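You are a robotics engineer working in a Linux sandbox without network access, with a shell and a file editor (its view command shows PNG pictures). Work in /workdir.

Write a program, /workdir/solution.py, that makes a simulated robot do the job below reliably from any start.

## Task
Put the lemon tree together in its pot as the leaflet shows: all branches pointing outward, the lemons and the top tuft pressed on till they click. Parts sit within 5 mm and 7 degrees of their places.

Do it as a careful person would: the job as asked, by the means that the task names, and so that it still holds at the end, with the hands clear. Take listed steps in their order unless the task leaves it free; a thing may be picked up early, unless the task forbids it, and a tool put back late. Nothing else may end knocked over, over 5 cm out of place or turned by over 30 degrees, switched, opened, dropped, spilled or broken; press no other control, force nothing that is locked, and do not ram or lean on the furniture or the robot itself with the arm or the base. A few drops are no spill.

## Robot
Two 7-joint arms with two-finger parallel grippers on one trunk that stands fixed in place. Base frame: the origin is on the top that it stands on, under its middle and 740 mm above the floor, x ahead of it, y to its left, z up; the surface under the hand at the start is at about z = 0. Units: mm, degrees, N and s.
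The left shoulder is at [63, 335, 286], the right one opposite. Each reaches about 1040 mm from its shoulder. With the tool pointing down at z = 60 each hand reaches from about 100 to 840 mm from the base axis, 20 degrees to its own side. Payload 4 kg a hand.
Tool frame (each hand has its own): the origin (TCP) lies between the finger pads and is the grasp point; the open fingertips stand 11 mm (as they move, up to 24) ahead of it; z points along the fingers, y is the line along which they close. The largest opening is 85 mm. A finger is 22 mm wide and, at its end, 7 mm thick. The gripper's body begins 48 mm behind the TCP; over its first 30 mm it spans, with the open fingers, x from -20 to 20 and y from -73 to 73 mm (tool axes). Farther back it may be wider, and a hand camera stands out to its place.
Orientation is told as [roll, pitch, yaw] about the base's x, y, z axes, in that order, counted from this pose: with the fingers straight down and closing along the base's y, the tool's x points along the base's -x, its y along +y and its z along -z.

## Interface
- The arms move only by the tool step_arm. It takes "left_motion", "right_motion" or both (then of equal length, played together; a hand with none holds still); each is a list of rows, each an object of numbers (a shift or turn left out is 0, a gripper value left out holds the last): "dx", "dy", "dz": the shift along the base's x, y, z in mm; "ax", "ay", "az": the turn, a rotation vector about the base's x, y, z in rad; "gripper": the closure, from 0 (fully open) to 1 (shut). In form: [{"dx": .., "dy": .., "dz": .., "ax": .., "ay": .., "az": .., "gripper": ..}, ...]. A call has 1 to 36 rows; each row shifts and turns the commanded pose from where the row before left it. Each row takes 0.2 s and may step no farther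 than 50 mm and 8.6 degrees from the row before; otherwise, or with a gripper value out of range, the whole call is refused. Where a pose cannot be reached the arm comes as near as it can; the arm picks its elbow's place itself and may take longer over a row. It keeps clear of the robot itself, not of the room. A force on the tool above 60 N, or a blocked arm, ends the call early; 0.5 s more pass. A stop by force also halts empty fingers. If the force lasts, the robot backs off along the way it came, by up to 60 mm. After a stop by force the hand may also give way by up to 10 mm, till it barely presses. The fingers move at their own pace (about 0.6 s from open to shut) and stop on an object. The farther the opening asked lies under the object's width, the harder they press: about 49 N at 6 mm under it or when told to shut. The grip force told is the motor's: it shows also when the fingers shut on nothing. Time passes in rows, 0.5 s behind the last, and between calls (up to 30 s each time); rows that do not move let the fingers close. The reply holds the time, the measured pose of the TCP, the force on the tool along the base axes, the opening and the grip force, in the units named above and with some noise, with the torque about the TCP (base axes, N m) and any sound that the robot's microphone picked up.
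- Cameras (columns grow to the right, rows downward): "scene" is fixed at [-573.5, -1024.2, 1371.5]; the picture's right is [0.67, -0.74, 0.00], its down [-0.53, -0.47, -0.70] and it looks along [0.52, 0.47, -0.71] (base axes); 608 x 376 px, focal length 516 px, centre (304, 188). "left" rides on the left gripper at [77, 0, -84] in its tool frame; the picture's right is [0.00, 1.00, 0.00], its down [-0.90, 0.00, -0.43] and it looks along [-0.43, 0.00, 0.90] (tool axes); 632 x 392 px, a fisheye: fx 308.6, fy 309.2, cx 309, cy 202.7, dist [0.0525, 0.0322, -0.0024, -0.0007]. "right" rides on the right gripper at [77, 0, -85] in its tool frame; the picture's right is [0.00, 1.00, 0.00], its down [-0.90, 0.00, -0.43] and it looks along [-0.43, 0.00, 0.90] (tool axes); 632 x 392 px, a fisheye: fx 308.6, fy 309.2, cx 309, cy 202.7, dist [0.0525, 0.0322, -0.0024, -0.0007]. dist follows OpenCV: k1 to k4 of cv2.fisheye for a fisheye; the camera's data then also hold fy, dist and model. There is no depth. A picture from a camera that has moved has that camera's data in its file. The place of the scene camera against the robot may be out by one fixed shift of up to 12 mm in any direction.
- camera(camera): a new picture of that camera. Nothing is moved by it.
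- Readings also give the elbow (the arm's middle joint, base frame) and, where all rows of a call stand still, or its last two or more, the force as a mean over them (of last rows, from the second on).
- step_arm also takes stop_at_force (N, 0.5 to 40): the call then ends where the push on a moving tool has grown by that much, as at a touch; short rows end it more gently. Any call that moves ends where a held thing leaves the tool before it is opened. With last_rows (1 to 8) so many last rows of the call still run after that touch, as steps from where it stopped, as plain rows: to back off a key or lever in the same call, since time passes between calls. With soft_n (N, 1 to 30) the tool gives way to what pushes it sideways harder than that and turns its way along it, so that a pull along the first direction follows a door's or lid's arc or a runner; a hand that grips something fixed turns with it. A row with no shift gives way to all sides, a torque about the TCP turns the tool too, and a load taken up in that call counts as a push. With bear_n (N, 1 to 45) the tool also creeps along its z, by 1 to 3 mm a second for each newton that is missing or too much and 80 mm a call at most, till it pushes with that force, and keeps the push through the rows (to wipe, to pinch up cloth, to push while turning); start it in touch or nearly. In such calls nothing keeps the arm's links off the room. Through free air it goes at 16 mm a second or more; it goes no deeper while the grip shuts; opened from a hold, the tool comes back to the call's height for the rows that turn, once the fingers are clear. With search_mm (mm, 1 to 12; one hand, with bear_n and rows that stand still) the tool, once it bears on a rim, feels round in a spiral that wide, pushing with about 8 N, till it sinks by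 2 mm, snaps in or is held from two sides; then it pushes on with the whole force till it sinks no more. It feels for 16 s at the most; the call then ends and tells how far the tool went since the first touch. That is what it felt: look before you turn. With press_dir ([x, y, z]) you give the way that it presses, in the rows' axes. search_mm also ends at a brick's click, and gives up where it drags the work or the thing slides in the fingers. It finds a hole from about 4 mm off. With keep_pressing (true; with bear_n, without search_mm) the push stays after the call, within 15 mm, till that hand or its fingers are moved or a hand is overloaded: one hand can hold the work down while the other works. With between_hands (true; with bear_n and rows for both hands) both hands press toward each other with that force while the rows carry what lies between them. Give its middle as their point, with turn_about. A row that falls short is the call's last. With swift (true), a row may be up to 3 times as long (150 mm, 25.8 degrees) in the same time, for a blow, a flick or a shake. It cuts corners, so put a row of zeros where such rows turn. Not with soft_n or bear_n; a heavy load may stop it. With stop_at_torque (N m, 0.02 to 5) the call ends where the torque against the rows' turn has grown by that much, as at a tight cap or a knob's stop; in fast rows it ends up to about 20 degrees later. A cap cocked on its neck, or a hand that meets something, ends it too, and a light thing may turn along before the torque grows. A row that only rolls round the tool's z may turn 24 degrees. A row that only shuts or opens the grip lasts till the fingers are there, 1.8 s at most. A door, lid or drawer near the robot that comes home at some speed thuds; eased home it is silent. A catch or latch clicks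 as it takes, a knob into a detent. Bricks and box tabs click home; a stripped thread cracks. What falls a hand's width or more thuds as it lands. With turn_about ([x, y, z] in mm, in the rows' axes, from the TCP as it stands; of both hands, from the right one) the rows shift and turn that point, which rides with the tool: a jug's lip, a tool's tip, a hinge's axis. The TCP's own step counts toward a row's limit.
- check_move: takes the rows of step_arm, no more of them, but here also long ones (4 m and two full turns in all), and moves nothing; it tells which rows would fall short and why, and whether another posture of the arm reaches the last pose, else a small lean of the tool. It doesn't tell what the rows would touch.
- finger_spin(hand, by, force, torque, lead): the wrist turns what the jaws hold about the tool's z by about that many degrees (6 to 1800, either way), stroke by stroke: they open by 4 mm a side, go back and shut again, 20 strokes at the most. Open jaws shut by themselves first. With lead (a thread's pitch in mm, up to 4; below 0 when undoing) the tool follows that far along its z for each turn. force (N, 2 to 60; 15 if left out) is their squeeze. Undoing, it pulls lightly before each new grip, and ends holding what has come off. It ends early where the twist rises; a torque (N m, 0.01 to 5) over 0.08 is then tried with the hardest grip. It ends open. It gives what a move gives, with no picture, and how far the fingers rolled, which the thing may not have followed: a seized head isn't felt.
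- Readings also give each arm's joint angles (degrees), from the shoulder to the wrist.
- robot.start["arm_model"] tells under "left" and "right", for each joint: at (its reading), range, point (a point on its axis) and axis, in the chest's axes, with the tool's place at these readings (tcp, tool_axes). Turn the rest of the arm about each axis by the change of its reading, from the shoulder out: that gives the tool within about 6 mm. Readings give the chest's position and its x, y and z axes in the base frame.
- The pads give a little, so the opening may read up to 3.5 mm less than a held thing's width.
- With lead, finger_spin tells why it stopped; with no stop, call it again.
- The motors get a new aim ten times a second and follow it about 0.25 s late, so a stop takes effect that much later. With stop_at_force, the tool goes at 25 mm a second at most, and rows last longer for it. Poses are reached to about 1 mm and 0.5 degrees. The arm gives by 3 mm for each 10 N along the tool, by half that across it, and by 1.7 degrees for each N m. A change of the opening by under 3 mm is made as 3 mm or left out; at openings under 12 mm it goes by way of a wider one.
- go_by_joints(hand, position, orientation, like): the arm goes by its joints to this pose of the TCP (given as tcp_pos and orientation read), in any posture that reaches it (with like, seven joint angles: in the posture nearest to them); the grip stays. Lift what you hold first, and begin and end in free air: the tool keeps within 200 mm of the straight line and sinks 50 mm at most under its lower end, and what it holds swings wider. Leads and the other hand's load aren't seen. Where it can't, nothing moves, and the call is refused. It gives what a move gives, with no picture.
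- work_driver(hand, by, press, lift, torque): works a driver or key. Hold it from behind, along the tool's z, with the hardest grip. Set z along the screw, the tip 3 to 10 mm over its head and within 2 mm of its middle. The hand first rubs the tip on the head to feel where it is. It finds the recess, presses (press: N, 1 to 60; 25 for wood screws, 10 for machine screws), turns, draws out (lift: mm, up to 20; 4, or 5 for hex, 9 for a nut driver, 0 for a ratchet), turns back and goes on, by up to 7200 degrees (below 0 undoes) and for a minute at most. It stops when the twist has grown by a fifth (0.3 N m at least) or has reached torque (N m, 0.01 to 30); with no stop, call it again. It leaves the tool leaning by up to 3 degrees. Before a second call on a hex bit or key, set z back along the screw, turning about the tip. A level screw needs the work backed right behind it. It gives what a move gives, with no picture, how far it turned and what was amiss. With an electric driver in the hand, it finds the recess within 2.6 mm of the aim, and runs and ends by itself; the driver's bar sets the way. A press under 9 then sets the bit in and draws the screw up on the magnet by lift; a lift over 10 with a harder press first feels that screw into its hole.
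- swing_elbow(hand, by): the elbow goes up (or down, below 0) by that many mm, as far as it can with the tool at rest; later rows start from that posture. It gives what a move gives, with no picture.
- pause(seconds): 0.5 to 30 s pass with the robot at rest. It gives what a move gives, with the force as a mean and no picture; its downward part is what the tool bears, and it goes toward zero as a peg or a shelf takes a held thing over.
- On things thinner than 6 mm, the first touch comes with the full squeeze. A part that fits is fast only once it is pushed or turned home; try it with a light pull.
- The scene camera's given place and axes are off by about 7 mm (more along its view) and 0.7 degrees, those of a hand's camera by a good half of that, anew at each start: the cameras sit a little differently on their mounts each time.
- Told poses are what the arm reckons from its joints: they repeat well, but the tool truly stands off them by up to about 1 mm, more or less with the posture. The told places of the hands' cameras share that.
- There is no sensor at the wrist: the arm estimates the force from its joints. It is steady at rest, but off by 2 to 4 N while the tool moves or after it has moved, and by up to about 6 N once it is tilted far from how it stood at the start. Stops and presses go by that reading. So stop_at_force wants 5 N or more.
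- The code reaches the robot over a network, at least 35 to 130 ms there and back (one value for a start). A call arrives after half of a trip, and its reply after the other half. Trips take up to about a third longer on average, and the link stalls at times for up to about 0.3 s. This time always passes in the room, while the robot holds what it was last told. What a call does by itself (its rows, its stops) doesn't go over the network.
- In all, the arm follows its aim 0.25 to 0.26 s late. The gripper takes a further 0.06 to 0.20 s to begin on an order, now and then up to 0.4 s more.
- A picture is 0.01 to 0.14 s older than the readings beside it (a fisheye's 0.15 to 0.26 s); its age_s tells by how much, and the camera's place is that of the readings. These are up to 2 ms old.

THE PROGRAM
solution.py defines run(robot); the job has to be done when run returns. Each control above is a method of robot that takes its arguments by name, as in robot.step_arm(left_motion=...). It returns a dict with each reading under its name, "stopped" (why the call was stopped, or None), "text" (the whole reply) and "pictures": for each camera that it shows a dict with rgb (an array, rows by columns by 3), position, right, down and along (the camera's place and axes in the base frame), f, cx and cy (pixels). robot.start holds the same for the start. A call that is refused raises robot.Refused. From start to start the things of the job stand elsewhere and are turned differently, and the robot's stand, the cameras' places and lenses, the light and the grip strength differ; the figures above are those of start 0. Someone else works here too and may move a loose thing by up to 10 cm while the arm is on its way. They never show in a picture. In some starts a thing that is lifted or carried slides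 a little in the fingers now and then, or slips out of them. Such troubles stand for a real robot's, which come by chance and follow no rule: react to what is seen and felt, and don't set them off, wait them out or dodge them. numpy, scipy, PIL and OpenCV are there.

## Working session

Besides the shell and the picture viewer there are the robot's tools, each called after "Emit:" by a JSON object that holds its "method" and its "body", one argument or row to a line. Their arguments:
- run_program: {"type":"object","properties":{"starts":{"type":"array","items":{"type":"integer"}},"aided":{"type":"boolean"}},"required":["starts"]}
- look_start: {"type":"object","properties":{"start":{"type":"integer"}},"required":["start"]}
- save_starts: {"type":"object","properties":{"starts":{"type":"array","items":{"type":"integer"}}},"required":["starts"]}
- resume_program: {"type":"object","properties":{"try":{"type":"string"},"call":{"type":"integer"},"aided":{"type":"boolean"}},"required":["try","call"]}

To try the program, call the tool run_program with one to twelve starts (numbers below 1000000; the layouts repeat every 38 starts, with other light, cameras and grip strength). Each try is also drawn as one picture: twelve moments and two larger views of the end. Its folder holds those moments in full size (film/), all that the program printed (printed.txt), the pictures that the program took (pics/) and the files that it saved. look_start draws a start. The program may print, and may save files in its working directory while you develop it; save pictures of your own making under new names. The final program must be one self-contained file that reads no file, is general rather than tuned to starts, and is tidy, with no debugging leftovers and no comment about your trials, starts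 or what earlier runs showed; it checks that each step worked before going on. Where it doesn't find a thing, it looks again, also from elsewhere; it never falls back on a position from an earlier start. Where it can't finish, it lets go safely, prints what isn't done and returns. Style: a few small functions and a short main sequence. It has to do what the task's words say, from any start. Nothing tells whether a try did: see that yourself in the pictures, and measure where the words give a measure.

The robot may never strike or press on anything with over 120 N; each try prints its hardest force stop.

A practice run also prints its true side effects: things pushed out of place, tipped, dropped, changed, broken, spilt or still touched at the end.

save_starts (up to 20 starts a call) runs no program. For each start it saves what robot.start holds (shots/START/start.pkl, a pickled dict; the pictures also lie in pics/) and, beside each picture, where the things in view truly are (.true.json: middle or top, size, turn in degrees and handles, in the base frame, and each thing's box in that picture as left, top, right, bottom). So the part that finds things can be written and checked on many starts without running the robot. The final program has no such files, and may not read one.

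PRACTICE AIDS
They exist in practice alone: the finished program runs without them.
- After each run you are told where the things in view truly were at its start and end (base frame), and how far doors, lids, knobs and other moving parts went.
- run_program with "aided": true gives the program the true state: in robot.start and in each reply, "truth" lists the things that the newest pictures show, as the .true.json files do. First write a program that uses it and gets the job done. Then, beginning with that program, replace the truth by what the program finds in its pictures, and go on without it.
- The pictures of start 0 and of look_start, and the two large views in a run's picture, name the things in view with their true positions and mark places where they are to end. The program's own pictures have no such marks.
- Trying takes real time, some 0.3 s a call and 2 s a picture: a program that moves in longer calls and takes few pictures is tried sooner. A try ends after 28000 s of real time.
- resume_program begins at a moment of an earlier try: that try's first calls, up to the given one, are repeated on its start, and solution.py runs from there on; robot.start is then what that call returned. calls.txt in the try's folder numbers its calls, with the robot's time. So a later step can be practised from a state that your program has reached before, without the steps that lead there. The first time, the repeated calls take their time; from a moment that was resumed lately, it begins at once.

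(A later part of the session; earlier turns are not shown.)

View /workdir/v/boards37.png

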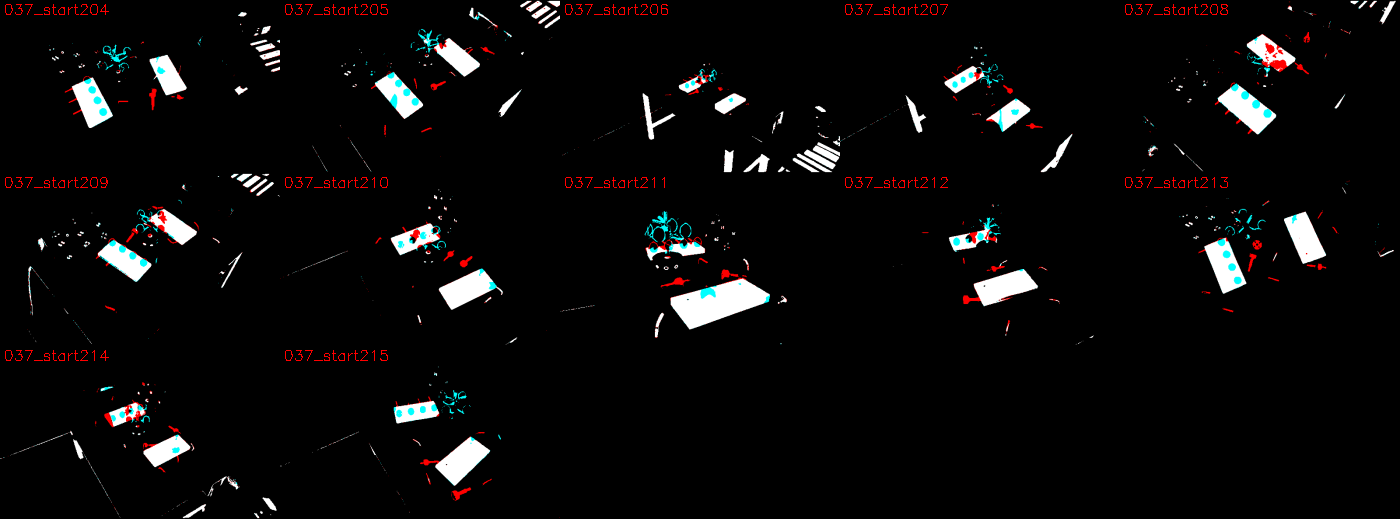

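View /workdir/v/a.png

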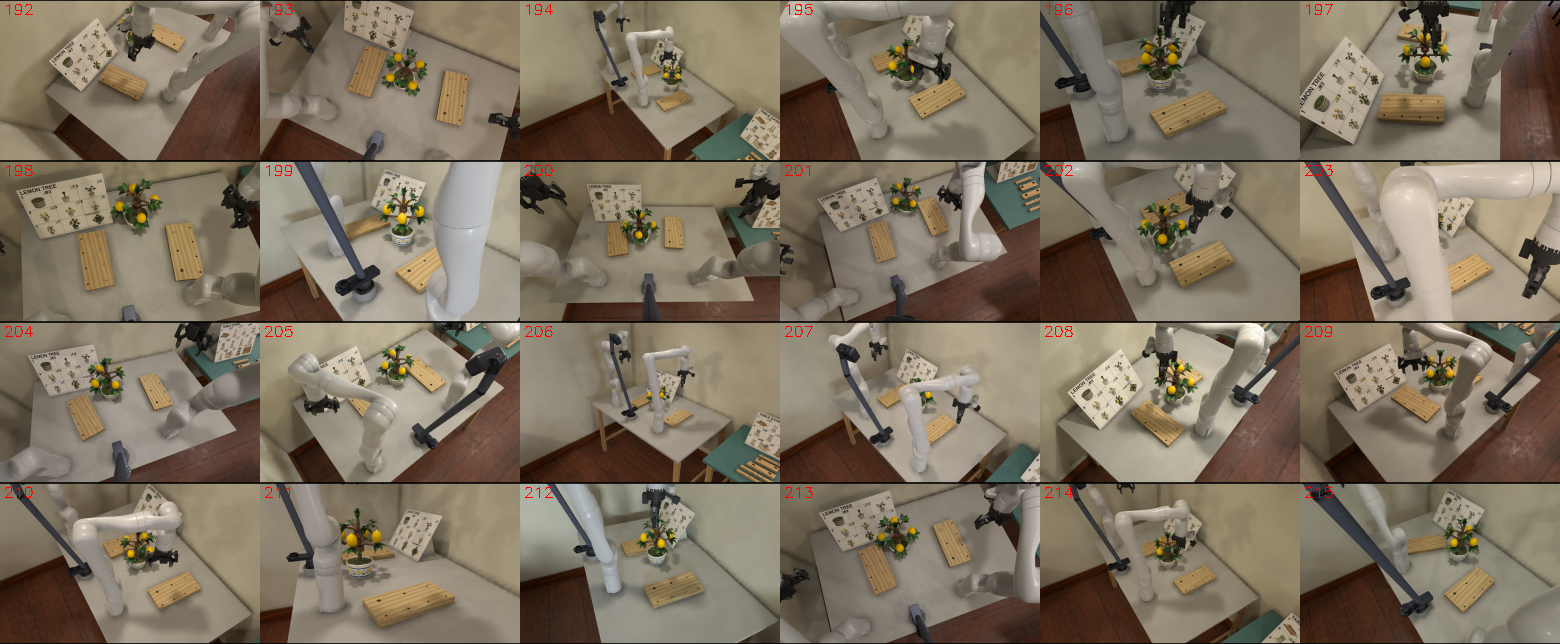

